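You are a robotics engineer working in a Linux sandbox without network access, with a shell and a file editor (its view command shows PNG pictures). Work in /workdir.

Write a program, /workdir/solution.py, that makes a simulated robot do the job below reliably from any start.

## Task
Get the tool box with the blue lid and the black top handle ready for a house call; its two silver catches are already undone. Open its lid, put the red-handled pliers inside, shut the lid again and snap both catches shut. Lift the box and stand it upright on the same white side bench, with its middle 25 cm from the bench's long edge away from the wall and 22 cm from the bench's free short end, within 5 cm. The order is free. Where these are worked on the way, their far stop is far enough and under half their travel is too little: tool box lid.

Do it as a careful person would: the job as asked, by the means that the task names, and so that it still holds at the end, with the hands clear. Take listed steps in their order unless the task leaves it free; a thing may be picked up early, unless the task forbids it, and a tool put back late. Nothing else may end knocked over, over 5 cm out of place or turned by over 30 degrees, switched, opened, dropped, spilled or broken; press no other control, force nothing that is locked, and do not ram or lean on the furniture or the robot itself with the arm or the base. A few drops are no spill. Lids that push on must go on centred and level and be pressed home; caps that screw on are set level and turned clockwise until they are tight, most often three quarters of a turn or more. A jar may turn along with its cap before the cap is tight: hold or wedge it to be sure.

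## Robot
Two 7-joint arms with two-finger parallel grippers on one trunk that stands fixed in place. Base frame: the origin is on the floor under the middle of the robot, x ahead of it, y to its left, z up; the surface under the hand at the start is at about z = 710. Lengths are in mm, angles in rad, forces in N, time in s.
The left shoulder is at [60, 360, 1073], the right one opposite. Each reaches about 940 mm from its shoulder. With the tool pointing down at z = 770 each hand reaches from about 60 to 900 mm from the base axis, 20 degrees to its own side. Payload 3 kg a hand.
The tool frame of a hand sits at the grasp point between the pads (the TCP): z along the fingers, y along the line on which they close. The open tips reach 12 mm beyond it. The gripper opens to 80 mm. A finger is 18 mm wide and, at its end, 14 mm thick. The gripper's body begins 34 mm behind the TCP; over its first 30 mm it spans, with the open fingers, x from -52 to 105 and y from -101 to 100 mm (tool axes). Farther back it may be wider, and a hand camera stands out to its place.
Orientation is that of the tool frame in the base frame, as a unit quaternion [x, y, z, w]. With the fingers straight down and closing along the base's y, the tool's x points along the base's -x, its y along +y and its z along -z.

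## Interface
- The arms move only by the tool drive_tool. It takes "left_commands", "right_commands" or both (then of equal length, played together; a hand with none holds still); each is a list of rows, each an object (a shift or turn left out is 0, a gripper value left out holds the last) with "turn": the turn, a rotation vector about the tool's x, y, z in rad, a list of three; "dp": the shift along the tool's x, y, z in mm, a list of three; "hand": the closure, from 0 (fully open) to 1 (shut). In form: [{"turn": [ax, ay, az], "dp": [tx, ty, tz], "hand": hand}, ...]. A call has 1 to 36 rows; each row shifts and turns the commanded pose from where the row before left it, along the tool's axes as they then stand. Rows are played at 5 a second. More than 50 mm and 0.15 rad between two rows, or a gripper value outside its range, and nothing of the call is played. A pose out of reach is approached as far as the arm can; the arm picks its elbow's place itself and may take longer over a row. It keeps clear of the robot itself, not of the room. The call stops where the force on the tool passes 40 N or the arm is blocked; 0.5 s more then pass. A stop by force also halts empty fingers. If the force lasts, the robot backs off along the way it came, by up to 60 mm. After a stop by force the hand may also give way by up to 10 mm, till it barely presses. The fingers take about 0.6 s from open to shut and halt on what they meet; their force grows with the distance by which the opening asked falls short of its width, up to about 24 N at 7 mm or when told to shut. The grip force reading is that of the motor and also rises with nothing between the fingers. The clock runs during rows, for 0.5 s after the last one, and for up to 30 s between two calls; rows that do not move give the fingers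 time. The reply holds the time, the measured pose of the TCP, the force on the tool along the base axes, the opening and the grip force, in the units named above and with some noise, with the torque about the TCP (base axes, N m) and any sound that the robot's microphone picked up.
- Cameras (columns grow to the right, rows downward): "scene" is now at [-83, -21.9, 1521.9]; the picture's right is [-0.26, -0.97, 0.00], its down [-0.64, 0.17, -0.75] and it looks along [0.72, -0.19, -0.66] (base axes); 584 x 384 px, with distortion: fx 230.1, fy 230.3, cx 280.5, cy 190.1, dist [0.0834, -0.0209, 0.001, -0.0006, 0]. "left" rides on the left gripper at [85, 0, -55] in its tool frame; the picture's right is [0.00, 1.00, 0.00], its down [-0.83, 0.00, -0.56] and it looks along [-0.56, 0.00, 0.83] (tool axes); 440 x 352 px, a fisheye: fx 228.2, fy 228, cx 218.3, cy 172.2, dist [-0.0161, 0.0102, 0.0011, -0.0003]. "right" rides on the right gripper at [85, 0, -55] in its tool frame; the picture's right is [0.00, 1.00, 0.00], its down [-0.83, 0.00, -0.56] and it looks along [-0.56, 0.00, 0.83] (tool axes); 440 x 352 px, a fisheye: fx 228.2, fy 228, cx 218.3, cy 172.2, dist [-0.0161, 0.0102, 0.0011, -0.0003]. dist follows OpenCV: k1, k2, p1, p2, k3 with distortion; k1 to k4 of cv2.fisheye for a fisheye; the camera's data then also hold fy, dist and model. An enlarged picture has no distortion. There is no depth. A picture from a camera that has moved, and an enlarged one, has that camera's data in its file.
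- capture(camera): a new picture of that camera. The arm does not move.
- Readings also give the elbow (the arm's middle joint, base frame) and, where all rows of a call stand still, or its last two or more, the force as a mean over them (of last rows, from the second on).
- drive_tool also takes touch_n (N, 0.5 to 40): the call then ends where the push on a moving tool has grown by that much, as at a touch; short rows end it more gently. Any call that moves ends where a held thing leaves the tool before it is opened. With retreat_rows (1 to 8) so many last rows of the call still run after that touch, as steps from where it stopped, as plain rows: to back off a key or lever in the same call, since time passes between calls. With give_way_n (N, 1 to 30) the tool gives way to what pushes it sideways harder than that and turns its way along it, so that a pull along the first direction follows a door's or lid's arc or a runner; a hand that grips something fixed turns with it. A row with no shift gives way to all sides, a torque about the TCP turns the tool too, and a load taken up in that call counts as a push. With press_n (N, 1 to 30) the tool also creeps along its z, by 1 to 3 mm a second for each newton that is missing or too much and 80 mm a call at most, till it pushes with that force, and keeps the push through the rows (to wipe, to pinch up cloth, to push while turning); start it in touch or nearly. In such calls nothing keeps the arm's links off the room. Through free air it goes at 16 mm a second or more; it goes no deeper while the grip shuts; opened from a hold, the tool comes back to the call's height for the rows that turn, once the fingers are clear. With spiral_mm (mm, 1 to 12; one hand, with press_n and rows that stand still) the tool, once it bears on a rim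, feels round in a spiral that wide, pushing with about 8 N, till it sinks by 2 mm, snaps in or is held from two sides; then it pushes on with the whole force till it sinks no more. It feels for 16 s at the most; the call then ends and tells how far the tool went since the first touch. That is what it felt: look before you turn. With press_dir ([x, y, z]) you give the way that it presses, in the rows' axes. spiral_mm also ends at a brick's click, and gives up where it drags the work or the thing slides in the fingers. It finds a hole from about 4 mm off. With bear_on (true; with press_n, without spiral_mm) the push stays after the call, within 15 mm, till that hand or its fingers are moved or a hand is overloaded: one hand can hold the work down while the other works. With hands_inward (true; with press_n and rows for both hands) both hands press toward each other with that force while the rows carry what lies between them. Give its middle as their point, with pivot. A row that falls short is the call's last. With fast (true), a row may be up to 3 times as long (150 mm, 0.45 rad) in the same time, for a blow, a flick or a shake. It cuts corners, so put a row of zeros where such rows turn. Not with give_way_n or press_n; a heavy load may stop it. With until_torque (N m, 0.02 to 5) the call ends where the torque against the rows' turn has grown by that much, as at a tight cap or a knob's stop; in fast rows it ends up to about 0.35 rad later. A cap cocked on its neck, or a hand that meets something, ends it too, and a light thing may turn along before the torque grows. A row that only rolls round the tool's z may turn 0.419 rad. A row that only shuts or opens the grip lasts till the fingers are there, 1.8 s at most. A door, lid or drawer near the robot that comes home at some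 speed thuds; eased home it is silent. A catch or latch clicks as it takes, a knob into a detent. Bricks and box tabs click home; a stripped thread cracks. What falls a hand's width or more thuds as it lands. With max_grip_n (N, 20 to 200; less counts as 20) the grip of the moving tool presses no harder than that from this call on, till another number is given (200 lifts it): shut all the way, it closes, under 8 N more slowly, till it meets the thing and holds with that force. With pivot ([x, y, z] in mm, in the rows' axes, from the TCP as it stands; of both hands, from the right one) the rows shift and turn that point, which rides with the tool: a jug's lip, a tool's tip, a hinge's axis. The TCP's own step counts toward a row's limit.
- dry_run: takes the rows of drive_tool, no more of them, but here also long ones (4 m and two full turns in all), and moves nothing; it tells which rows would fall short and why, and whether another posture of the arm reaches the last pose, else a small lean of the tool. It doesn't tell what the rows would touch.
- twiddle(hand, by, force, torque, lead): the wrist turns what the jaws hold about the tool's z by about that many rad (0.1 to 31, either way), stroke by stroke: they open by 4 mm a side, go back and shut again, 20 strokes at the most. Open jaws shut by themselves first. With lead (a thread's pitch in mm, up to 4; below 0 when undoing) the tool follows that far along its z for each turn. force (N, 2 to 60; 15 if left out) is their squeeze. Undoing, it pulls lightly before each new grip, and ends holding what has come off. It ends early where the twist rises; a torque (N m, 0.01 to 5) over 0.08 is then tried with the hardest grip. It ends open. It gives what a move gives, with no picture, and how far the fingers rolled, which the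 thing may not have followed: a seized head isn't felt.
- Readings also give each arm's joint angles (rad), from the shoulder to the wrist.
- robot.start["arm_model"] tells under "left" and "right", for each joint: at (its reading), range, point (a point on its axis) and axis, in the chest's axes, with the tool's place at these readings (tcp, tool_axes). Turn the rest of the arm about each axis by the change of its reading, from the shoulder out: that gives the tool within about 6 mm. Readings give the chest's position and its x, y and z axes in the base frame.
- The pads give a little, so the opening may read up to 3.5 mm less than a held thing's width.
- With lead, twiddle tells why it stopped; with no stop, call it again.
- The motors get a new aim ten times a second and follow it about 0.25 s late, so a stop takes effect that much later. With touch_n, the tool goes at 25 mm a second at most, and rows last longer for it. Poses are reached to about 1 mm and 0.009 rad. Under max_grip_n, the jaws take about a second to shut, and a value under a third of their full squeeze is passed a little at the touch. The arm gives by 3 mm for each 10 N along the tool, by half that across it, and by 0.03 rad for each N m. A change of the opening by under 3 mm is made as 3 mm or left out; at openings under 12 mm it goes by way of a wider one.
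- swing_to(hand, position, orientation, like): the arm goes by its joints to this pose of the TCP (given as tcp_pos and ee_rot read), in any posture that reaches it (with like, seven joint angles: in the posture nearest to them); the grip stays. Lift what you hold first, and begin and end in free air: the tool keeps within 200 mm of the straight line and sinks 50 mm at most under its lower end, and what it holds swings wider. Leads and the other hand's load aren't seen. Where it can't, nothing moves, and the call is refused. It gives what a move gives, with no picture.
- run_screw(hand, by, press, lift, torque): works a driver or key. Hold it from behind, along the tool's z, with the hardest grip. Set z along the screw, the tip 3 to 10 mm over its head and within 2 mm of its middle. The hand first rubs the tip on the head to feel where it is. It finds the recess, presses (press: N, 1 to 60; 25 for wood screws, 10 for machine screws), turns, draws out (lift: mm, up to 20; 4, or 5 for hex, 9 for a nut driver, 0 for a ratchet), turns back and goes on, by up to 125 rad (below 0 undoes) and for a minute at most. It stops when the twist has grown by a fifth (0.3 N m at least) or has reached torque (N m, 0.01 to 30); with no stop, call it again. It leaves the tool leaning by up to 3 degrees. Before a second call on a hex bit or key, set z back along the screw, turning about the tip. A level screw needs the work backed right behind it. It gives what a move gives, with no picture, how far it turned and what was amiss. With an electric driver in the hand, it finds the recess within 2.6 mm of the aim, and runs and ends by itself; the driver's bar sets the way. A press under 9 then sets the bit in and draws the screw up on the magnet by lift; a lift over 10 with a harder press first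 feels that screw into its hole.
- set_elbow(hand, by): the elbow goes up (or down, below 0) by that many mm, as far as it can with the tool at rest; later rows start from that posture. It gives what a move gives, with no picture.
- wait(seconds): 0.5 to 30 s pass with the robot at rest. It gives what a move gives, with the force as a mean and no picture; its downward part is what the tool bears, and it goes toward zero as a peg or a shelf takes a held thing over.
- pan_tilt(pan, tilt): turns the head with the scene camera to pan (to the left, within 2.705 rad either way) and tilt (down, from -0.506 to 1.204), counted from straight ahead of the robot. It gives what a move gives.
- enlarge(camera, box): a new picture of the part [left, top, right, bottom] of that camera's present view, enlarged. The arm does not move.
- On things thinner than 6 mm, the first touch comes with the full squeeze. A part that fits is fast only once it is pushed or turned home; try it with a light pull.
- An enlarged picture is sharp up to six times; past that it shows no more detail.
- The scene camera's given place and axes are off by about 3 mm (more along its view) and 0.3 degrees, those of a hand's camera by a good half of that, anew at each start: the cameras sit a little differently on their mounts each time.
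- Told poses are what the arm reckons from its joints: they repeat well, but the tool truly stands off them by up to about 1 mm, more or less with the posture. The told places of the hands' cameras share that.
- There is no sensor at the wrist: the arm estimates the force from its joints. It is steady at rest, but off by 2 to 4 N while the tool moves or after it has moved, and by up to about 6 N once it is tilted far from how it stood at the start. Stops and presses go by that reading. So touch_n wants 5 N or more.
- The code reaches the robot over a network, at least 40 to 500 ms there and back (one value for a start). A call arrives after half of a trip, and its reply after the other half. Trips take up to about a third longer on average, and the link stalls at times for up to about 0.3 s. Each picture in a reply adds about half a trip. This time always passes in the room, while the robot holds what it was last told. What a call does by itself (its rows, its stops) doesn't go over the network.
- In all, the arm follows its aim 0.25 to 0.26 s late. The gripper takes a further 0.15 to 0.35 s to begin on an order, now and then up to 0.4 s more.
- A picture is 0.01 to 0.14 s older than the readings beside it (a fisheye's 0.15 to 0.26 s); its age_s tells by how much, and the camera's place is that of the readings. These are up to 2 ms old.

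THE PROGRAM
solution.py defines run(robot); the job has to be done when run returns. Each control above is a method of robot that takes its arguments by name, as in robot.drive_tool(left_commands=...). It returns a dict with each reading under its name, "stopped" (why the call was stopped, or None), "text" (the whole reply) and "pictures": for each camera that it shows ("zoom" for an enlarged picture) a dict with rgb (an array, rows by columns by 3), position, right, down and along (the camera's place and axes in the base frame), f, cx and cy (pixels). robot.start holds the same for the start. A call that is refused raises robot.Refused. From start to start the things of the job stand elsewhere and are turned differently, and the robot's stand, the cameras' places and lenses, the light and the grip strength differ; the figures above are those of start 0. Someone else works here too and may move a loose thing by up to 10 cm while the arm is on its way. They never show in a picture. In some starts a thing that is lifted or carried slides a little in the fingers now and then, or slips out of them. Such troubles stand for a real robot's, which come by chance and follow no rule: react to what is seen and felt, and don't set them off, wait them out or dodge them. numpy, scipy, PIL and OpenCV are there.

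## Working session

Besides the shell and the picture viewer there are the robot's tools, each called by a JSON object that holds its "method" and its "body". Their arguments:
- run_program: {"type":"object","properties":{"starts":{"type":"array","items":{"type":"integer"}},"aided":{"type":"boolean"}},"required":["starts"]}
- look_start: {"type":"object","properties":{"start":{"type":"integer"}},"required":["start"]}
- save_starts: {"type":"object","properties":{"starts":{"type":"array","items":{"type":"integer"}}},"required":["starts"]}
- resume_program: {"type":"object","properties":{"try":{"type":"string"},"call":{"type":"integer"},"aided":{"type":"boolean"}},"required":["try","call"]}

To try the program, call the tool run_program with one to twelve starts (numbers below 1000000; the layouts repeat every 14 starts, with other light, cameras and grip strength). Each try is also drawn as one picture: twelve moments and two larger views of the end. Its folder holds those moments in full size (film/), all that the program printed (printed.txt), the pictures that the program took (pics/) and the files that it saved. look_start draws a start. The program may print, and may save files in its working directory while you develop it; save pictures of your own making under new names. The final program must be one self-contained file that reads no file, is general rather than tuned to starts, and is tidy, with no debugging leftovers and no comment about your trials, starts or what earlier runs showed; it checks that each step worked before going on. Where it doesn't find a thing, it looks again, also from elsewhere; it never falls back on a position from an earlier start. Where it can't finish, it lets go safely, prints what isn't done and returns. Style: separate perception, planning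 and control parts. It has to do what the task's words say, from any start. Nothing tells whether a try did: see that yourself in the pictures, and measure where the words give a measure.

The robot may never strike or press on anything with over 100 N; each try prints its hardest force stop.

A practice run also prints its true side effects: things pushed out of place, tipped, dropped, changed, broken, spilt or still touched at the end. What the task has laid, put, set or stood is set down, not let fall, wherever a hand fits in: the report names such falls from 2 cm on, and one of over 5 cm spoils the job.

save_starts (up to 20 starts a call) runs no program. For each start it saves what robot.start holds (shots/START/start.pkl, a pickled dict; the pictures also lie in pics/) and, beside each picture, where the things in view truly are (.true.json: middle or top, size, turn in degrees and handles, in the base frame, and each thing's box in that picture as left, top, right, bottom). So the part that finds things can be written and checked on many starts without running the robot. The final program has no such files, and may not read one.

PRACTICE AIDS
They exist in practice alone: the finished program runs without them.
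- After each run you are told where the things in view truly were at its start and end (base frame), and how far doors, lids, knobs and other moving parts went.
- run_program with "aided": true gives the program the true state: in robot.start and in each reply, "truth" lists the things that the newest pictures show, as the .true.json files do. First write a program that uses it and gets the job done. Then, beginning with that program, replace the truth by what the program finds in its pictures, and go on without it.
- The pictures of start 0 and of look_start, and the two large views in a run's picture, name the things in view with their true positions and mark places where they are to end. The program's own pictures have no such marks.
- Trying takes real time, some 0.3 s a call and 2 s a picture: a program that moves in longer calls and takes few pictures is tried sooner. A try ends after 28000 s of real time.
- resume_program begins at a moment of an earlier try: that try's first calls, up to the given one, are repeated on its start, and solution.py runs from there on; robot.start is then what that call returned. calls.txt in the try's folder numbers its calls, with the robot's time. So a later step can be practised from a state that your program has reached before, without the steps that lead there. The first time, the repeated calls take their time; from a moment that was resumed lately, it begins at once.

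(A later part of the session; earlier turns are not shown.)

View /workdir/tmp/v.png

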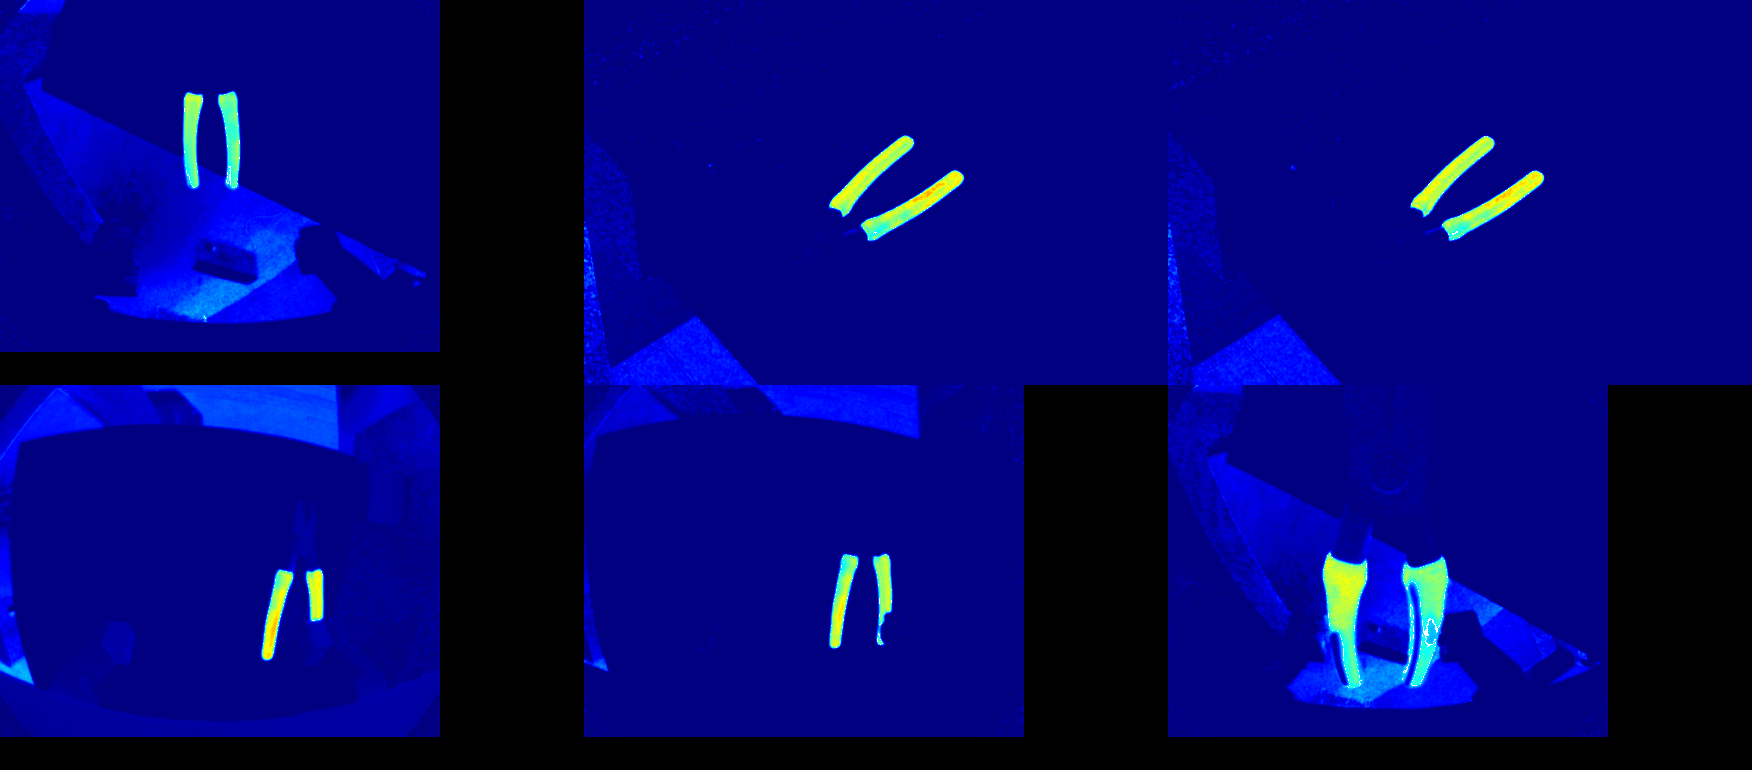

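```bash
cd /workdir; ls; wc -l src/* dev/*; cat mk.sh; cat src/a_geom.py
```

```text
dev
mk.sh
pics
runs
shots
solution.py
src
start0
tmp
   165 src/a_geom.py
   513 src/b_perc.py
   245 src/c_plan.py
   189 src/c_ways.py
    83 src/d_ctrl.py
   218 src/e_job.py
   131 dev/base.py
    45 dev/dbg.py
    22 dev/e1.py
    13 dev/e10.py
    24 dev/e11.py
    18 dev/e2.py
    22 dev/e3.py
    28 dev/e4.py
    16 dev/e5.py
    31 dev/e6.py
    18 dev/e7.py
    20 dev/e8.py
    20 dev/e9.py
    54 dev/hook.py
    43 dev/lib.py
    12 dev/mont.py
    13 dev/truth.py
    29 dev/x1.py
    26 dev/x2.py
    34 dev/x3.py
    31 dev/x4.py
    20 dev/x5.py
     8 dev/x6.py
    24 dev/x7.py
  2115 total
#!/bin/bash
cd /workdir
cat src/a_geom.py src/b_perc.py src/c_plan.py src/c_ways.py src/d_ctrl.py src/e_job.py > solution.py
if [ "$1" != final ]; then cat dev/dbg.py dev/hook.py "$@" >> solution.py; fi
python3 -c "import ast;ast.parse(open('solution.py').read())"
"""Put the pliers into the tool box, shut and latch it, and carry it to its place on the bench.

Lengths are in mm and poses are 4 x 4 matrices in the base frame. The bench's frame has its origin
on the free corner of the top, x along the long edge and y along the short end, toward the wall.
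The box's frame has its origin under the box's middle, with x toward the catches.
"""
import itertools
from collections import Counter
from contextlib import contextmanager, suppress
from dataclasses import dataclass, replace
from functools import partial

import cv2
import numpy as np
from scipy.ndimage import map_coordinates
from scipy.optimize import least_squares
from scipy.spatial.transform import Rotation

# ------------------------------------------------------------------------------------------------
# The job and the sizes of the things
# ------------------------------------------------------------------------------------------------
GOAL = np.array([220.0, 250.0])             # from the short end, from the long edge
BENCH_Z, BENCH_DEPTH, BENCH_SLAB = 710.0, 800.0, 25.0

HALF_DEPTH, HALF_LENGTH, FLOOR_Z, RIM_Z, LID_Z = 100.0, 200.0, 3.0, 124.0, 175.0
HINGE, LID_OPEN = np.array([-102.0, 0.0, 124.0]), 105.0
TAB, TAB_WIDTH = np.array([112.0, 0.0, 128.0]), 70.0
BAR_Z, BAR_WIDTH, BAR_HALF_LENGTH = 203.0, 17.0, 74.0
CATCH_PIVOT, CATCH_WIDTH, CATCH_OPEN = np.array([106.0, 112.0, 92.0]), 36.0, 90.0
SIDES = (-1, 1)

# Spheres that make up the pliers, which lie along x with the head first: x, y, z, radius.
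ALONG_HANDLE = np.linspace(-9, 81, 46)
PLIERS_HANDLES = np.vstack([np.column_stack([
    ALONG_HANDLE, side * np.interp(ALONG_HANDLE, (-9, 3, 23, 43), (15.3, 16.6, 19.4, 20.7)),
    np.full(46, 8.0), np.interp(ALONG_HANDLE, (-7, 3, 23), (7.8, 7.0, 6.3))]) for side in SIDES])
PLIERS_BULK = np.vstack([PLIERS_HANDLES[::9], [(-80, 0, 8, 7), (-62, 0, 8, 12), (-42, 0, 8, 12)]])
PLIERS_WIDTH = 54.0

HANDS = ("left", "right")
TIP = 13.0                                  # how far the fingertips reach beyond the TCP
FULL_GAP = 80.0


class Failed(Exception):
    """A step could not be done."""


# ------------------------------------------------------------------------------------------------
# Geometry
# ------------------------------------------------------------------------------------------------
def shift(x=0.0, y=0.0, z=0.0):
    pose = np.eye(4)
    pose[:3, 3] = x, y, z
    return pose


def turn(axis, degrees):
    pose = np.eye(4)
    i, j = {"x": (1, 2), "y": (2, 0), "z": (0, 1)}[axis]
    pose[i, i] = pose[j, j] = np.cos(np.radians(degrees))
    pose[j, i] = np.sin(np.radians(degrees))
    pose[i, j] = -pose[j, i]
    return pose


def flat_pose(x, y, degrees):
    """A frame that lies on the bench top."""
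    return shift(x, y, BENCH_Z) @ turn("z", degrees)


def heading(pose):
    return np.degrees(np.arctan2(pose[1, 0], pose[0, 0]))


def inverse(pose):
    return np.linalg.inv(pose)


def apply(pose, points):
    return np.asarray(points, float) @ pose[:3, :3].T + pose[:3, 3]


def raised(pose, height):
    return shift(z=height) @ pose


def distance(a, b):
    return np.linalg.norm(a[:3, 3] - b[:3, 3])


def rotation_between(a, b):
    """The rotation vector, in a's axes, that turns pose a into pose b."""
    return Rotation.from_matrix(a[:3, :3].T @ b[:3, :3]).as_rotvec()


def densify(poses, step, angle):
    """The poses with others in between, no more than step mm and angle rad apart."""
    dense = [poses[0]]
    for a, b in zip(poses, poses[1:]):
        spin = rotation_between(a, b)
        count = max(1, int(np.ceil(max(distance(a, b) / step, np.linalg.norm(spin) / angle))))
        for part in np.arange(1, count + 1) / count:
            pose = shift(*((1 - part) * a[:3, 3] + part * b[:3, 3]))
            pose[:3, :3] = a[:3, :3] @ Rotation.from_rotvec(part * spin).as_matrix()
            dense.append(pose)
    return dense


def lid_pose(angle):
    """Takes points of the shut lid to where they are at that opening, in the box's frame."""
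    return shift(*HINGE) @ turn("y", -angle) @ shift(*-HINGE)


def catch_pose(side, angle):
    """A catch's frame in the box's frame: at its pivot, with z along the plate when shut."""
    return shift(*CATCH_PIVOT * (1, side, 1)) @ turn("y", angle)


@dataclass
class Scene:
    """What is known about the things."""
    bench: np.ndarray
    free_length: float                      # of the bench, from its short end to the clutter
    box: np.ndarray
    lid: float = 0.0
    catches: tuple = (CATCH_OPEN, CATCH_OPEN)
    pliers: np.ndarray = None               # under their middle, x toward the handles
    load: np.ndarray = None                 # the pliers' pose in the tool's frame, while held

    def catch(self, side):
        return self.catches[SIDES.index(side)]

    def with_catch(self, side, angle):
        return replace(self, catches=tuple(angle if each == side else self.catch(each) for each in SIDES))


NOWHERE = Scene(flat_pose(6000, 0, 0), 0.0, flat_pose(6000, 0, 0))       # before anything is found


def block(frame, low, high):
    """A cuboid between two corners in a frame, as the pose of its middle and its half sizes."""
    low, high = np.array(low, float), np.array(high, float)
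    return frame @ shift(*(low + high) / 2), np.abs(high - low) / 2


def box_parts(scene):
    """The tool box as a list of (colour, block), its body first."""
    x, y, lid = HALF_DEPTH, HALF_LENGTH, scene.box @ lid_pose(scene.lid)
    parts = [("dark", block(scene.box, (-x, -y, 0), (x, y, RIM_Z))),
             ("blue", block(lid, (-x, -y, RIM_Z), (x, y, LID_Z))),
             ("blue", block(lid, (x, -150, RIM_Z), (108, 150, 132))),
             ("blue", block(lid, (108, -TAB_WIDTH / 2, RIM_Z), (115.7, TAB_WIDTH / 2, 132))),
             ("dark", block(lid, (-BAR_WIDTH / 2, -BAR_HALF_LENGTH, BAR_Z - 4),
                            (BAR_WIDTH / 2, BAR_HALF_LENGTH, BAR_Z + 4)))]
    for side in SIDES:
        catch = scene.box @ catch_pose(side, scene.catch(side))
        parts += [("dark", block(lid, (-7, side * 64, LID_Z), (7, side * BAR_HALF_LENGTH, BAR_Z - 4))),
                  ("silver", block(catch, (4.2, -17.7, -3), (6.2, 17.7, 43))),
                  ("silver", block(catch, (-2, -17.7, -2), (4.2, 17.7, 2))),
                  ("silver", block(catch, (-4, -17.7, 41), (4.2, 17.7, 43))),
                  ("silver", block(catch, (6.2, -10, 41), (18.5, 10, 43)))]
    return parts
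```

```bash
cd /workdir; cat src/b_perc.py | head -520
```

```text
# ------------------------------------------------------------------------------------------------
# Perception
# ------------------------------------------------------------------------------------------------
def blueness(rgb):
    return (rgb[..., 2] - rgb[..., 0]) / (rgb.sum(axis=-1) + 30)


def redness(rgb):
    red, green, blue = np.moveaxis(rgb, -1, 0)
    return (red - green - np.maximum(green - blue, 0)) / (red + green + blue + 30)


BLUE, RED = 0.075, 0.18


def white_balance(picture):
    """Gains that take a camera's colour cast out of the walls and other pale things."""
    rgb = picture["rgb"].reshape(-1, 3).astype(float)
    pale = np.median(rgb[(rgb.min(axis=1) > np.median(rgb.min(axis=1))) & (rgb.max(axis=1) < 250)], axis=0)
    return pale.mean() / pale


class View:
    """A picture with its camera, and the blocks of the robot that stand in front of the things."""

    def __init__(self, picture, gains):
        self.rgb = (picture["rgb"] * gains).astype(np.float32)
        self.size = np.array(self.rgb.shape[1::-1])
        self.origin = np.array(picture["position"], float)
        self.axes = np.array([picture[axis] for axis in ("right", "down", "along")], float)
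        self.focal = np.array([picture["f"], picture.get("fy", picture["f"])], float)
        self.centre = np.array([picture["cx"], picture["cy"]]) - 0.5        # pixels count from their middles
        self.fisheye = picture.get("model") == "fisheye"
        self.dist = np.array(picture.get("dist", np.zeros(5)), float)
        self.screens = []

    def project(self, points):
        x, y, z = np.moveaxis((points - self.origin) @ self.axes.T, -1, 0)
        if self.fisheye:
            radius = np.hypot(x, y) + 1e-9
            angle = np.minimum(np.arctan2(radius, z), 1.6)
            scale = angle * np.polyval([*self.dist[::-1], 1], angle ** 2) / radius
            x, y = x * scale, y * scale
        else:
            z = np.maximum(z, np.hypot(x, y) / 2 + 1e-9)
            x, y = x / z, y / z
            k1, k2, p1, p2, k3 = self.dist
            r2 = x * x + y * y
            scale = np.polyval([k3, k2, k1, 1], r2) + 2 * p1 * y + 2 * p2 * x
            x, y = x * scale + p2 * r2, y * scale + p1 * r2
        return np.stack([x, y], axis=-1) * self.focal + self.centre

    def rays(self, pixels):
        flat = ((pixels - self.centre) / self.focal).reshape(-1, 2)
        if self.fisheye:
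            angle = radius = np.linalg.norm(flat, axis=1) + 1e-9
            for _ in range(6):
                angle = radius / np.polyval([*self.dist[::-1], 1], np.minimum(angle, 1.6) ** 2)
            rays = np.column_stack([flat * (np.sin(angle) / radius)[:, None], np.cos(angle)])
        else:
            flat = cv2.undistortPoints(flat[:, None], np.eye(3), self.dist)[:, 0]
            rays = np.column_stack([flat, np.ones(len(flat))])
        rays = rays @ self.axes
        return (rays / np.linalg.norm(rays, axis=1, keepdims=True)).reshape(*pixels.shape[:-1], 3)

    def on_level(self, pixels, height):
        """Where the pixels' rays meet a level plane that high over the bench."""
        rays = self.rays(pixels)
        return self.origin + rays * (BENCH_Z + height - self.origin[2]) / np.minimum(rays[..., 2:], -1e-3)

    def shows(self, pixels, border=3):
        inside = ((pixels > border) & (pixels < self.size - 1 - border)).all(axis=-1)
        if self.fisheye:
            inside &= np.linalg.norm(pixels - self.centre, axis=-1) < 0.555 * self.size[0] - border
        return inside

    def colours(self, pixels):
        where = [pixels[..., 1], pixels[..., 0]]
        return np.stack([map_coordinates(self.rgb[..., i], where, order=1, mode="nearest") for i in range(3)], -1)

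    def first_hits(self, rays, blocks):
        """For each ray, the index of the first block that it meets, or -1, and the distance."""
        index, depth = np.full(rays.shape[:-1], -1), np.full(rays.shape[:-1], np.inf)
        for i, (pose, half) in enumerate(blocks):
            eye, way = (self.origin - pose[:3, 3]) @ pose[:3, :3], rays @ pose[:3, :3] + 1e-12
            low, high = (-half - eye) / way, (half - eye) / way
            enter, leave = np.minimum(low, high).max(axis=-1), np.maximum(low, high).min(axis=-1)
            hit = (0 < enter) & (enter < leave) & (enter < depth)
            index[hit], depth[hit] = i, enter[hit]
        return index, depth

    def frame_round(self, points):
        """The part of the picture to enlarge so that it holds the points."""
        pixels = self.project(points)
        low, high = pixels.min(axis=0), pixels.max(axis=0)
        half = self.size / 2 * np.clip(((high - low + 20) / self.size).max(), 1 / 6, 1)
        middle = np.clip((low + high) / 2, half, self.size - half)
        return [int(value) for value in (*(middle - half), *(middle + half))]


def hand_screens(tool, gap):
    """A hand's body and fingers, as its own camera has them in view."""
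    return [block(tool, (-30, -105, -100), (26, 105, -33))] + [
        block(tool, (-12, side * (gap / 2 - 1), low), (12, side * (gap / 2 + width), high))
        for side in SIDES for low, high, width in ((-34, -6, 29), (-6, TIP + 2, 20))]


def mount_error(view, tool, gap):
    """How far a hand's camera sits from its told place, in the tool's axes, as its fingers show it."""
    seam = np.vstack([np.linspace((9, 9, -4), (9, 9, 7), 14), np.linspace((7, 8.2, -6), (-7, 8.2, -6), 14)])
    off_pad = np.repeat([(0, 1, 0), (0, 0, -1)], 14, axis=0)
    error = np.zeros(3)
    for step in (1.0, 0.3, 0.1):
        errors = error + step * np.array(list(itertools.product(range(-5, 6), repeat=3)))
        contrast = 0
        for side, sign in itertools.product(SIDES, repeat=2):
            points = (seam + (0, gap / 2, 0) + sign * max(step, 0.5) * off_pad) * (1, side, 1)
            colours = view.colours(view.project(apply(tool, points - errors[:, None])))
            contrast = contrast + sign * np.sqrt(colours.sum(axis=-1)).mean(axis=1)
        error = errors[np.argmax(contrast - 0.03 * np.sum(errors ** 2, axis=1))]
    return error


def corners(part):
    pose, half = part
    return apply(pose, half * np.array(list(itertools.product(SIDES, repeat=3))))


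def blobs(mask, smallest):
    """The connected parts of a mask as arrays of pixels, the largest first."""
    count, labels, stats, _ = cv2.connectedComponentsWithStats(mask.astype(np.uint8))
    order = sorted(range(1, count), key=lambda i: -stats[i, cv2.CC_STAT_AREA])
    return [np.argwhere(labels == i)[:, ::-1] for i in order if stats[i, cv2.CC_STAT_AREA] >= smallest]


# ---- The bench
def top_view(view, frame, xs, ys):
    """The points of a grid in a frame's plane, indexed by x and y, and their colours."""
    points = apply(frame, np.stack(np.meshgrid(xs, ys, [0.0], indexing="ij"), axis=-1)[:, :, 0])
    pixels = view.project(points)
    return points, view.colours(pixels) * view.shows(pixels)[..., None]


def paleness(rgb):
    """High on the bench top, low on the brown floor and on dark things."""
    return np.maximum(rgb[..., 1] - 2.5 * np.maximum(rgb[..., 0] - rgb[..., 1], 0), 0)


def find_bench(view, box):
    """The bench's frame, from the pale square corner that has the box within it; or None."""
    step, length = 4.0, 90
    grid = np.arange(-1000, 400, step)
    reach = int(BENCH_DEPTH / step)

    def best_corner(angle):
        frame = flat_pose(*box[:2, 3], angle)
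        pale = paleness(top_view(view, raised(frame, -BENCH_SLAB / 2), grid, grid)[1])
        pale = np.minimum(pale / (np.percentile(pale[170:330, 170:330], 85) + 1), 0.8)
        edges = []
        for image in (pale, pale.T):
            step_up = np.zeros_like(image)
            step_up[2:-2] = image[3:-1] + image[4:] - image[1:-3] - image[:-4]
            sums = np.cumsum(step_up, axis=1)
            edges.append(np.maximum(np.roll(sums, -length, axis=1) - sums, 0) / (2 * length))
        score = np.sqrt(edges[0] * edges[1].T)[:240, 240 - reach + 15:240]
        i, j = np.unravel_index(score.argmax(), score.shape)
        return score[i, j], angle, frame @ shift(grid[i], grid[j + 240 - reach + 15])

    outward = np.degrees(np.arctan2(box[1, 3], box[0, 3]))
    best = max((best_corner(outward + angle) for angle in range(-120, 30, 3)), key=lambda found: found[0])
    best = max((best_corner(best[1] + angle) for angle in np.arange(-2.5, 2.6, 0.5)), key=lambda found: found[0])
    return best[2] if best[0] > 0.25 else None


def find_free_length(view, scene):
    """How far from its short end the bench is bare of dark things other than the box."""
    xs, ys = np.arange(30, 900, 3.0), np.arange(40, BENCH_DEPTH - 40, 3.0)
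    points, colours = top_view(view, scene.bench, xs, ys)
    shade = [(pose, half + 12) for _, (pose, half) in box_parts(scene)]
    seen = view.first_hits(points - view.origin, shade)[0] < 0
    bright = colours.max(axis=-1)
    dark = seen & (bright < 0.42 * np.median(bright[:100][seen[:100]])) & (redness(colours) < RED / 2)
    dark = cv2.morphologyEx(dark.astype(np.uint8), cv2.MORPH_OPEN, np.ones((14, 5), np.uint8))
    rows = np.flatnonzero(dark.any(axis=1))
    return xs[rows[0]] if len(rows) else xs[-1]


# ---- The box
def guess_box(view, lids, headings):
    """The box's pose and lid angle whose lid best covers a blue patch, or None."""
    blue = cv2.morphologyEx((blueness(cv2.blur(view.rgb, (3, 3))) > BLUE).astype(np.uint8),
                            cv2.MORPH_CLOSE, np.ones((5, 5), np.uint8))
    best, least = None, 0.3
    for patch in blobs(blue, 300)[:4]:
        hull = cv2.convexHull(patch.astype(np.float32))[:, 0]
        for lid, angle in itertools.product(lids, headings):
            part = block(turn("z", angle) @ lid_pose(lid), (-HALF_DEPTH, -HALF_LENGTH, RIM_Z),
                         (HALF_DEPTH, HALF_LENGTH, LID_Z))
            aim = view.on_level((hull.min(axis=0) + hull.max(axis=0)) / 2, part[0][2, 3])
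            place = aim - part[0][:3, 3]
            for _ in range(3):
                outline = cv2.convexHull(view.project(corners(part) + place).astype(np.float32))[:, 0]
                place += aim - view.on_level((outline.min(axis=0) + outline.max(axis=0)) / 2, part[0][2, 3])
            common = cv2.intersectConvexConvex(hull, outline)[0]
            misfit = 1 - common / (cv2.contourArea(hull) + cv2.contourArea(outline) - common)
            if misfit < least and np.hypot(*place[:2]) < 1300:
                best, least = (flat_pose(*place[:2], angle), lid), misfit
    return best


def outline_samples(view, scene, colours):
    """Points on the box's edges where one of the colours is seen to end.

    Gives each point's part, its place on that part, its normal in the picture, pointing out of
    the colour, and the colours on its inner and its outer side.
    """
    parts = box_parts(scene)
    owner, local, onward = [], [], []
    for i, (_, (_, half)) in enumerate(parts):
        for axis, (a, b) in itertools.product(range(3), itertools.product(SIDES, repeat=2)):
            spacing = 7.0 if i < 4 else 2.5
            count = int(2 * half[axis] / spacing)
            for along in (np.arange(count) + 0.5) / max(count, 1) * 2 - 1:
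                owner.append(i)
                local.append(half * np.roll((along, a, b), axis))
                onward.append(np.eye(3)[axis])
    owner, local = np.array(owner), np.array(local)
    points = part_points(parts, owner, local)
    pixels = view.project(points)
    tangent = view.project(part_points(parts, owner, local + onward)) - pixels
    normal = tangent[:, ::-1] * (1, -1) / (np.linalg.norm(tangent, axis=1, keepdims=True) + 1e-9)
    names = np.array([name for name, _ in parts] + ["robot"] * len(view.screens) + ["room"])
    blocks = [part for _, part in parts] + view.screens
    across = pixels[:, None] + normal[:, None] * np.array([-2.5, -0.4, 0.4, 2.5])[:, None]
    seen = names[view.first_hits(view.rays(across), blocks)[0]]
    depth = view.first_hits(points - view.origin, [(pose, half - 0.2) for pose, half in blocks])[1]
    good = ((depth > 1) & view.shows(pixels, 5) & (seen != "robot").all(axis=1)
            & (seen[:, 0] == seen[:, 1]) & (seen[:, 1] != seen[:, 2]) & (seen[:, 2] == seen[:, 3])
            & np.isin(np.array([name for name, _ in parts])[owner], colours))
    rank = {"blue": 0, "silver": 1, "dark": 2, "room": 3, "robot": 4}
    flip = np.array([rank[a] > rank[b] for a, b in seen[:, 1:3]])
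    normal[flip], seen[flip] = -normal[flip], seen[flip, ::-1]
    return owner[good], local[good], normal[good], seen[good, 1], seen[good, 2]


def part_points(parts, owner, local):
    poses = np.array([pose for _, (pose, _) in parts])[owner]
    return np.einsum("nij,nj->ni", poses[:, :3, :3], local) + poses[:, :3, 3]


def find_edges(view, pixels, normal, inner, outer, reach):
    """How far along its normal each expected edge lies, and which ones were found."""
    steps = np.arange(-reach - 2, reach + 2.1, 0.5)
    line = pixels[:, None] + normal[:, None] * steps[:, None]
    beside = normal[:, None, ::-1] * (1, -1)
    rgb = sum(view.colours(line + beside * offset) for offset in (-1, 0, 1)) / 3
    inside, outside = rgb[:, :-8], rgb[:, 8:]
    slope = np.linalg.norm(rgb[:, 5:-3] - rgb[:, 3:-5], axis=-1)
    ratio = (outside.sum(axis=-1) + 15) / (inside.sum(axis=-1) + 15)
    fits = np.select(
        [(inner == "blue")[:, None], (inner == "dark")[:, None], (outer == "dark")[:, None]],
        [(blueness(inside) > BLUE) & (blueness(outside) < 0.6 * blueness(inside)),
         (ratio > 1.4) & (blueness(inside) < BLUE), ratio < 0.8], False)
    fits &= view.shows(line[:, 4:-4])
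    steps = steps[4:-4]
    best = np.argmax(fits * np.sqrt(slope) / (1 + (steps / reach) ** 2), axis=1)
    rows = np.arange(len(best))
    before, peak, after = (slope[rows, np.clip(best + i, 0, len(steps) - 1)] for i in (-1, 0, 1))
    fine = np.clip(0.25 * (after - before) / np.maximum(2 * peak - before - after, 1e-6), -0.5, 0.5)
    return steps[best] + fine, fits[rows, best]


def fit_outline(view, vary, spread, colours, reaches):
    """Fits the scene that vary() makes of some numbers, each about its spread, to the picture.

    Gives the numbers and the share of the outline that was found where it should be.
    """
    numbers, share = np.zeros(len(spread)), 0.0
    for reach in reaches:
        owner, local, normal, inner, outer = outline_samples(view, vary(numbers), colours)
        if len(owner) < 15:
            return numbers, 0.0
        pixels = view.project(part_points(box_parts(vary(numbers)), owner, local))
        offset, found = find_edges(view, pixels, normal, inner, outer, reach)
        edges = pixels + normal * offset[:, None]

        def misses(numbers):
            placed = view.project(part_points(box_parts(vary(numbers)), owner, local))
            return np.sum((placed - edges) * normal, axis=1)[found]

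        def residuals(numbers):
            miss, scale = misses(numbers), max(reach / 5, 0.7)
            robust = np.sign(miss) * np.sqrt(np.log1p((miss / scale) ** 2)) * scale
            return np.r_[robust * np.sqrt(60 / len(owner)), numbers / spread]

        numbers = least_squares(residuals, numbers, x_scale=spread, diff_step=None, max_nfev=15).x
        sure = (inner == "blue") | (inner == "silver") & (outer == "dark")
        share = np.sum((np.abs(misses(numbers)) < 1.5)[sure[found]]) / max(sure.sum(), 15)
    return numbers, share


def fit_box(view, scene, reach=24):
    """The scene with the box and, if it is open, its lid as the picture has them; or None."""
    def vary(numbers):
        x, y, z, angle, lid = numbers
        return replace(scene, box=scene.box @ shift(x, y, z) @ turn("z", angle),
                       lid=scene.lid and scene.lid + lid)

    numbers, share = fit_outline(view, vary, np.array([15, 15, 2, 4, 10]), ("blue", "dark"),
                                 (reach, reach / 2, 5, 3))
    fit_box.last = numbers, share
    return vary(numbers * (1, 1, 0, 1, 1)) if share > 0.6 and abs(numbers[2]) < 8 else None


def front_contrast(view, box):
    """How much brighter the places of the open catches are than the side of the box beside them."""
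    def brightness(y):
        spots = [(x, side * y + aside, 87) for x in (114, 120) for side in SIDES for aside in (-8, 0, 8)]
        return view.colours(view.project(apply(box, spots))).mean()
    return brightness(CATCH_PIVOT[1]) / (min(brightness(CATCH_PIVOT[1] + step) for step in (-50, 50)) + 5)


def fit_box_either_way(view, scene):
    """Like fit_box, for a shut box of which it isn't known which side has the catches."""
    near, far = sorted((scene.box, scene.box @ turn("z", 180)),
                       key=lambda pose: pose[:3, 0] @ (pose[:3, 3] - view.origin))
    facing_us = fit_box(view, replace(scene, box=near))
    if facing_us and front_contrast(view, facing_us.box) > 1.3:
        return facing_us
    return fit_box(view, replace(scene, box=far))


def fit_catch(view, scene, side):
    """The angle at which a catch is seen, or None."""
    def fit(angle):
        numbers, share = fit_outline(view, lambda numbers: scene.with_catch(side, angle + numbers[0]),
                                     np.array([20.0]), ("silver",), (8, 4))
        return share, angle + numbers[0]
    share, angle = max(fit(angle) for angle in (2, 12, 25, 40, 56, 72, 88))
    return angle if share > 0.4 else None


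# ---- The pliers
def red_outline(view, allowed):
    """Rays along the edge of the red patches that allowed() takes, from their pixels."""
    red = redness(cv2.GaussianBlur(view.rgb, (0, 0), 0.7)) > RED
    mask = np.zeros(red.shape, np.uint8)
    for patch in blobs(red, 12):
        if allowed(patch):
            mask[patch[:, 1], patch[:, 0]] = 1
    rows, columns = np.argwhere(mask[:, 1:] != mask[:, :-1]), np.argwhere(mask[1:] != mask[:-1])
    pixels = np.vstack([rows[:, ::-1] + (0.5, 0), columns[:, ::-1] + (0, 0.5)])
    pixels = pixels[view.shows(pixels)][::1 + len(pixels) // 400]
    if len(pixels) < 30:
        return None
    rays = view.rays(pixels)
    return rays[view.first_hits(rays, view.screens)[0] < 0]


def fit_handles(view, rays, vary, spread):
    """Fits the pliers' pose that vary() makes of some numbers to the red outline.

    Gives the pose and how well it fits, from 0 to 1.
    """
    def misses(numbers):
        centres = apply(vary(numbers), PLIERS_HANDLES[:, :3]) - view.origin
        squared = np.sum(centres ** 2, axis=1) - (rays @ centres.T) ** 2
        return (np.sqrt(np.maximum(squared, 0)) - PLIERS_HANDLES[:, 3]).min(axis=1)

    numbers = np.zeros(len(spread))
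    for scale in (6.0, 1.0):
        numbers = least_squares(lambda numbers: np.r_[misses(numbers), numbers / spread], numbers,
                                loss="cauchy", f_scale=scale, x_scale=spread, max_nfev=30).x
    pose = vary(numbers)
    centres = apply(pose, PLIERS_HANDLES[:, :3])
    pixels = view.project(centres)
    seen = view.shows(pixels) & (view.first_hits(centres - view.origin, view.screens)[1] > 1)
    covered = np.sum(redness(view.colours(pixels[seen])) > RED) / max(seen.sum(), 15)
    return pose, covered * np.mean(1 / (1 + (misses(numbers) / 2) ** 2))


def red_spots(view, scene):
    """Places on the free part of the bench that are red, the largest first."""
    xs, ys = np.arange(8, scene.free_length - 10, 3.0), np.arange(8, BENCH_DEPTH - 8, 3.0)
    points, colours = top_view(view, raised(scene.bench, 8), xs, ys)
    red = cv2.morphologyEx((redness(colours) > RED / 2).astype(np.uint8), cv2.MORPH_CLOSE, np.ones((13, 13)))
    return [points[patch[:, 1], patch[:, 0]].mean(axis=0) for patch in blobs(red, 25)]


def find_pliers(view, spot, within, height=0.0):
    """The pose of the pliers where they lie near a spot, that high over the bench; or None."""
    def lies_near(patch):
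        places = view.on_level(patch.astype(float), height + 8)
        extent = np.ptp(places, axis=0).max()
        return np.linalg.norm(places.mean(axis=0)[:2] - spot[:2]) < within and 15 < extent < 150

    rays = red_outline(view, lies_near)
    if rays is None or len(rays) < 30:
        return None
    places = (view.origin + rays * (BENCH_Z + height + 8 - view.origin[2]) / rays[:, 2:])[:, :2]
    middle = np.median(places, axis=0)
    x, y = np.linalg.svd(places - middle, full_matrices=False)[2][0]
    fits = []
    for angle in np.degrees(np.arctan2(y, x)) + np.arange(0, 360, 90):
        guess = flat_pose(*middle, angle) @ shift(-36, 0, height)
        fits.append(fit_handles(view, rays, lambda numbers: guess @ shift(*numbers[:3]) @ turn("z", numbers[3]),
                                np.array([50, 50, 0.5, 45])))
    pose, quality = max(fits, key=lambda fit: fit[1])
    find_pliers.last = sorted(round(float(fit[1]), 2) for fit in fits)
    return flat_pose(*pose[:2, 3], heading(pose)) @ shift(z=height) if quality > 0.55 else None


def find_held_pliers(view, tool, load):
    """The pliers' pose in the tool's frame, starting from how they were taken; or None."""
    rays = red_outline(view, lambda patch: len(patch) > 250)
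    if rays is None or len(rays) < 30:
        return None

    def vary(numbers):
        x, y, z, droop, swivel = numbers
        return tool @ shift(x, y, z) @ turn("y", droop) @ turn("z", swivel) @ load

    pose, quality = fit_handles(view, rays, vary, np.array([10, 2, 4, 15, 3]))
    find_held_pliers.last = quality
    return inverse(tool) @ pose if quality > 0.5 else None




def pliers_in_box(view, scene):
    """Whether red handles are seen within the walls of the open box."""
    xs, ys = np.arange(-HALF_DEPTH + 8, HALF_DEPTH - 7, 3.0), np.arange(-HALF_LENGTH + 8, HALF_LENGTH - 7, 3.0)
    points, colours = top_view(view, raised(scene.box, FLOOR_Z + 8), xs, ys)
    seen = view.first_hits(points - view.origin, box_blocks(scene) + view.screens)[1] > 1
    return 9 * np.sum(seen & (redness(colours) > RED)) > 300


class Eyes:
    """Takes pictures and brings the scene up to date with them."""

    def __init__(self, control, start):
        self.control, self.head = control, start["head pan, tilt"]
        self.gains = {camera: white_balance(picture) for camera, picture in start["pictures"].items()}
        self.mounts = {hand: mount_error(View(start["pictures"][hand], self.gains[hand]),
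                                         control.tool(hand), control.gap(hand)) for hand in HANDS}

    def view(self, camera, frame=None):
        view = View(self.control.picture(camera, frame), self.gains[camera])
        if camera in HANDS:
            tool = self.control.tool(camera)
            view.origin += tool[:3, :3] @ self.mounts[camera]
            view.screens = hand_screens(tool, self.control.gap(camera))
        return view

    def head_views(self):
        """Views from the head, turned one way after another."""
        for pan, tilt in ((0, 0), (0.35, 0.1), (-0.35, 0.1)):
            self.control.turn_head(self.head[0] + pan, self.head[1] + tilt)
            yield self.view("scene")

    def enlarged_box(self, view, scene):
        return self.view("scene", view.frame_round(np.vstack([corners(part) for _, part in box_parts(scene)])))

    def survey(self):
        """The scene with the bench and the shut box."""
        for view in self.head_views():
            guess = guess_box(view, [0], range(0, 180, 5))
            scene = guess and replace(NOWHERE, box=guess[0])
            scene = scene and fit_box_either_way(self.enlarged_box(view, scene), scene)
            bench = scene and find_bench(view, scene.box)
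            if bench is not None:
                scene = replace(scene, bench=bench)
                return replace(scene, free_length=find_free_length(view, scene))
        raise Failed("the tool box and its bench were not found")

    def box_from_head(self, scene):
        for view in self.head_views():
            guess = guess_box(view, (0, 70, 85, LID_OPEN), heading(scene.box) + np.arange(-60, 61, 5))
            guessed = guess and replace(scene, box=guess[0], lid=guess[1])
            found = guessed and fit_box(self.enlarged_box(view, guessed), guessed)
            if found:
                return found
        raise Failed("the tool box was not found")

    def pliers_from_head(self, scene):
        for view in self.head_views():
            for spot in red_spots(view, scene)[:3]:
                close = self.view("scene", view.frame_round(corners((shift(*spot), np.array([90, 90, 5])))))
                pliers = find_pliers(close, spot, 80)
                if pliers is not None:
                    return pliers
        return None

    def box_from_hand(self, hand, scene):
        found = fit_box(self.view(hand), scene)
        if not found:
            raise Failed("the tool box is not as expected")
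        return found

    def catch_from_hand(self, side, hand, scene):
        view = self.view(hand)
        found = fit_box(view, scene)
        angle = found and fit_catch(view, found, side)
        if angle is None:
            raise Failed("the catch is not where expected")
        return found.with_catch(side, angle)

    def pliers_from_hand(self, hand, scene):
        pliers = find_pliers(self.view(hand), scene.pliers[:3, 3], 220)
        if pliers is None:
            raise Failed("the pliers are not where they were")
        return replace(scene, pliers=pliers)
```

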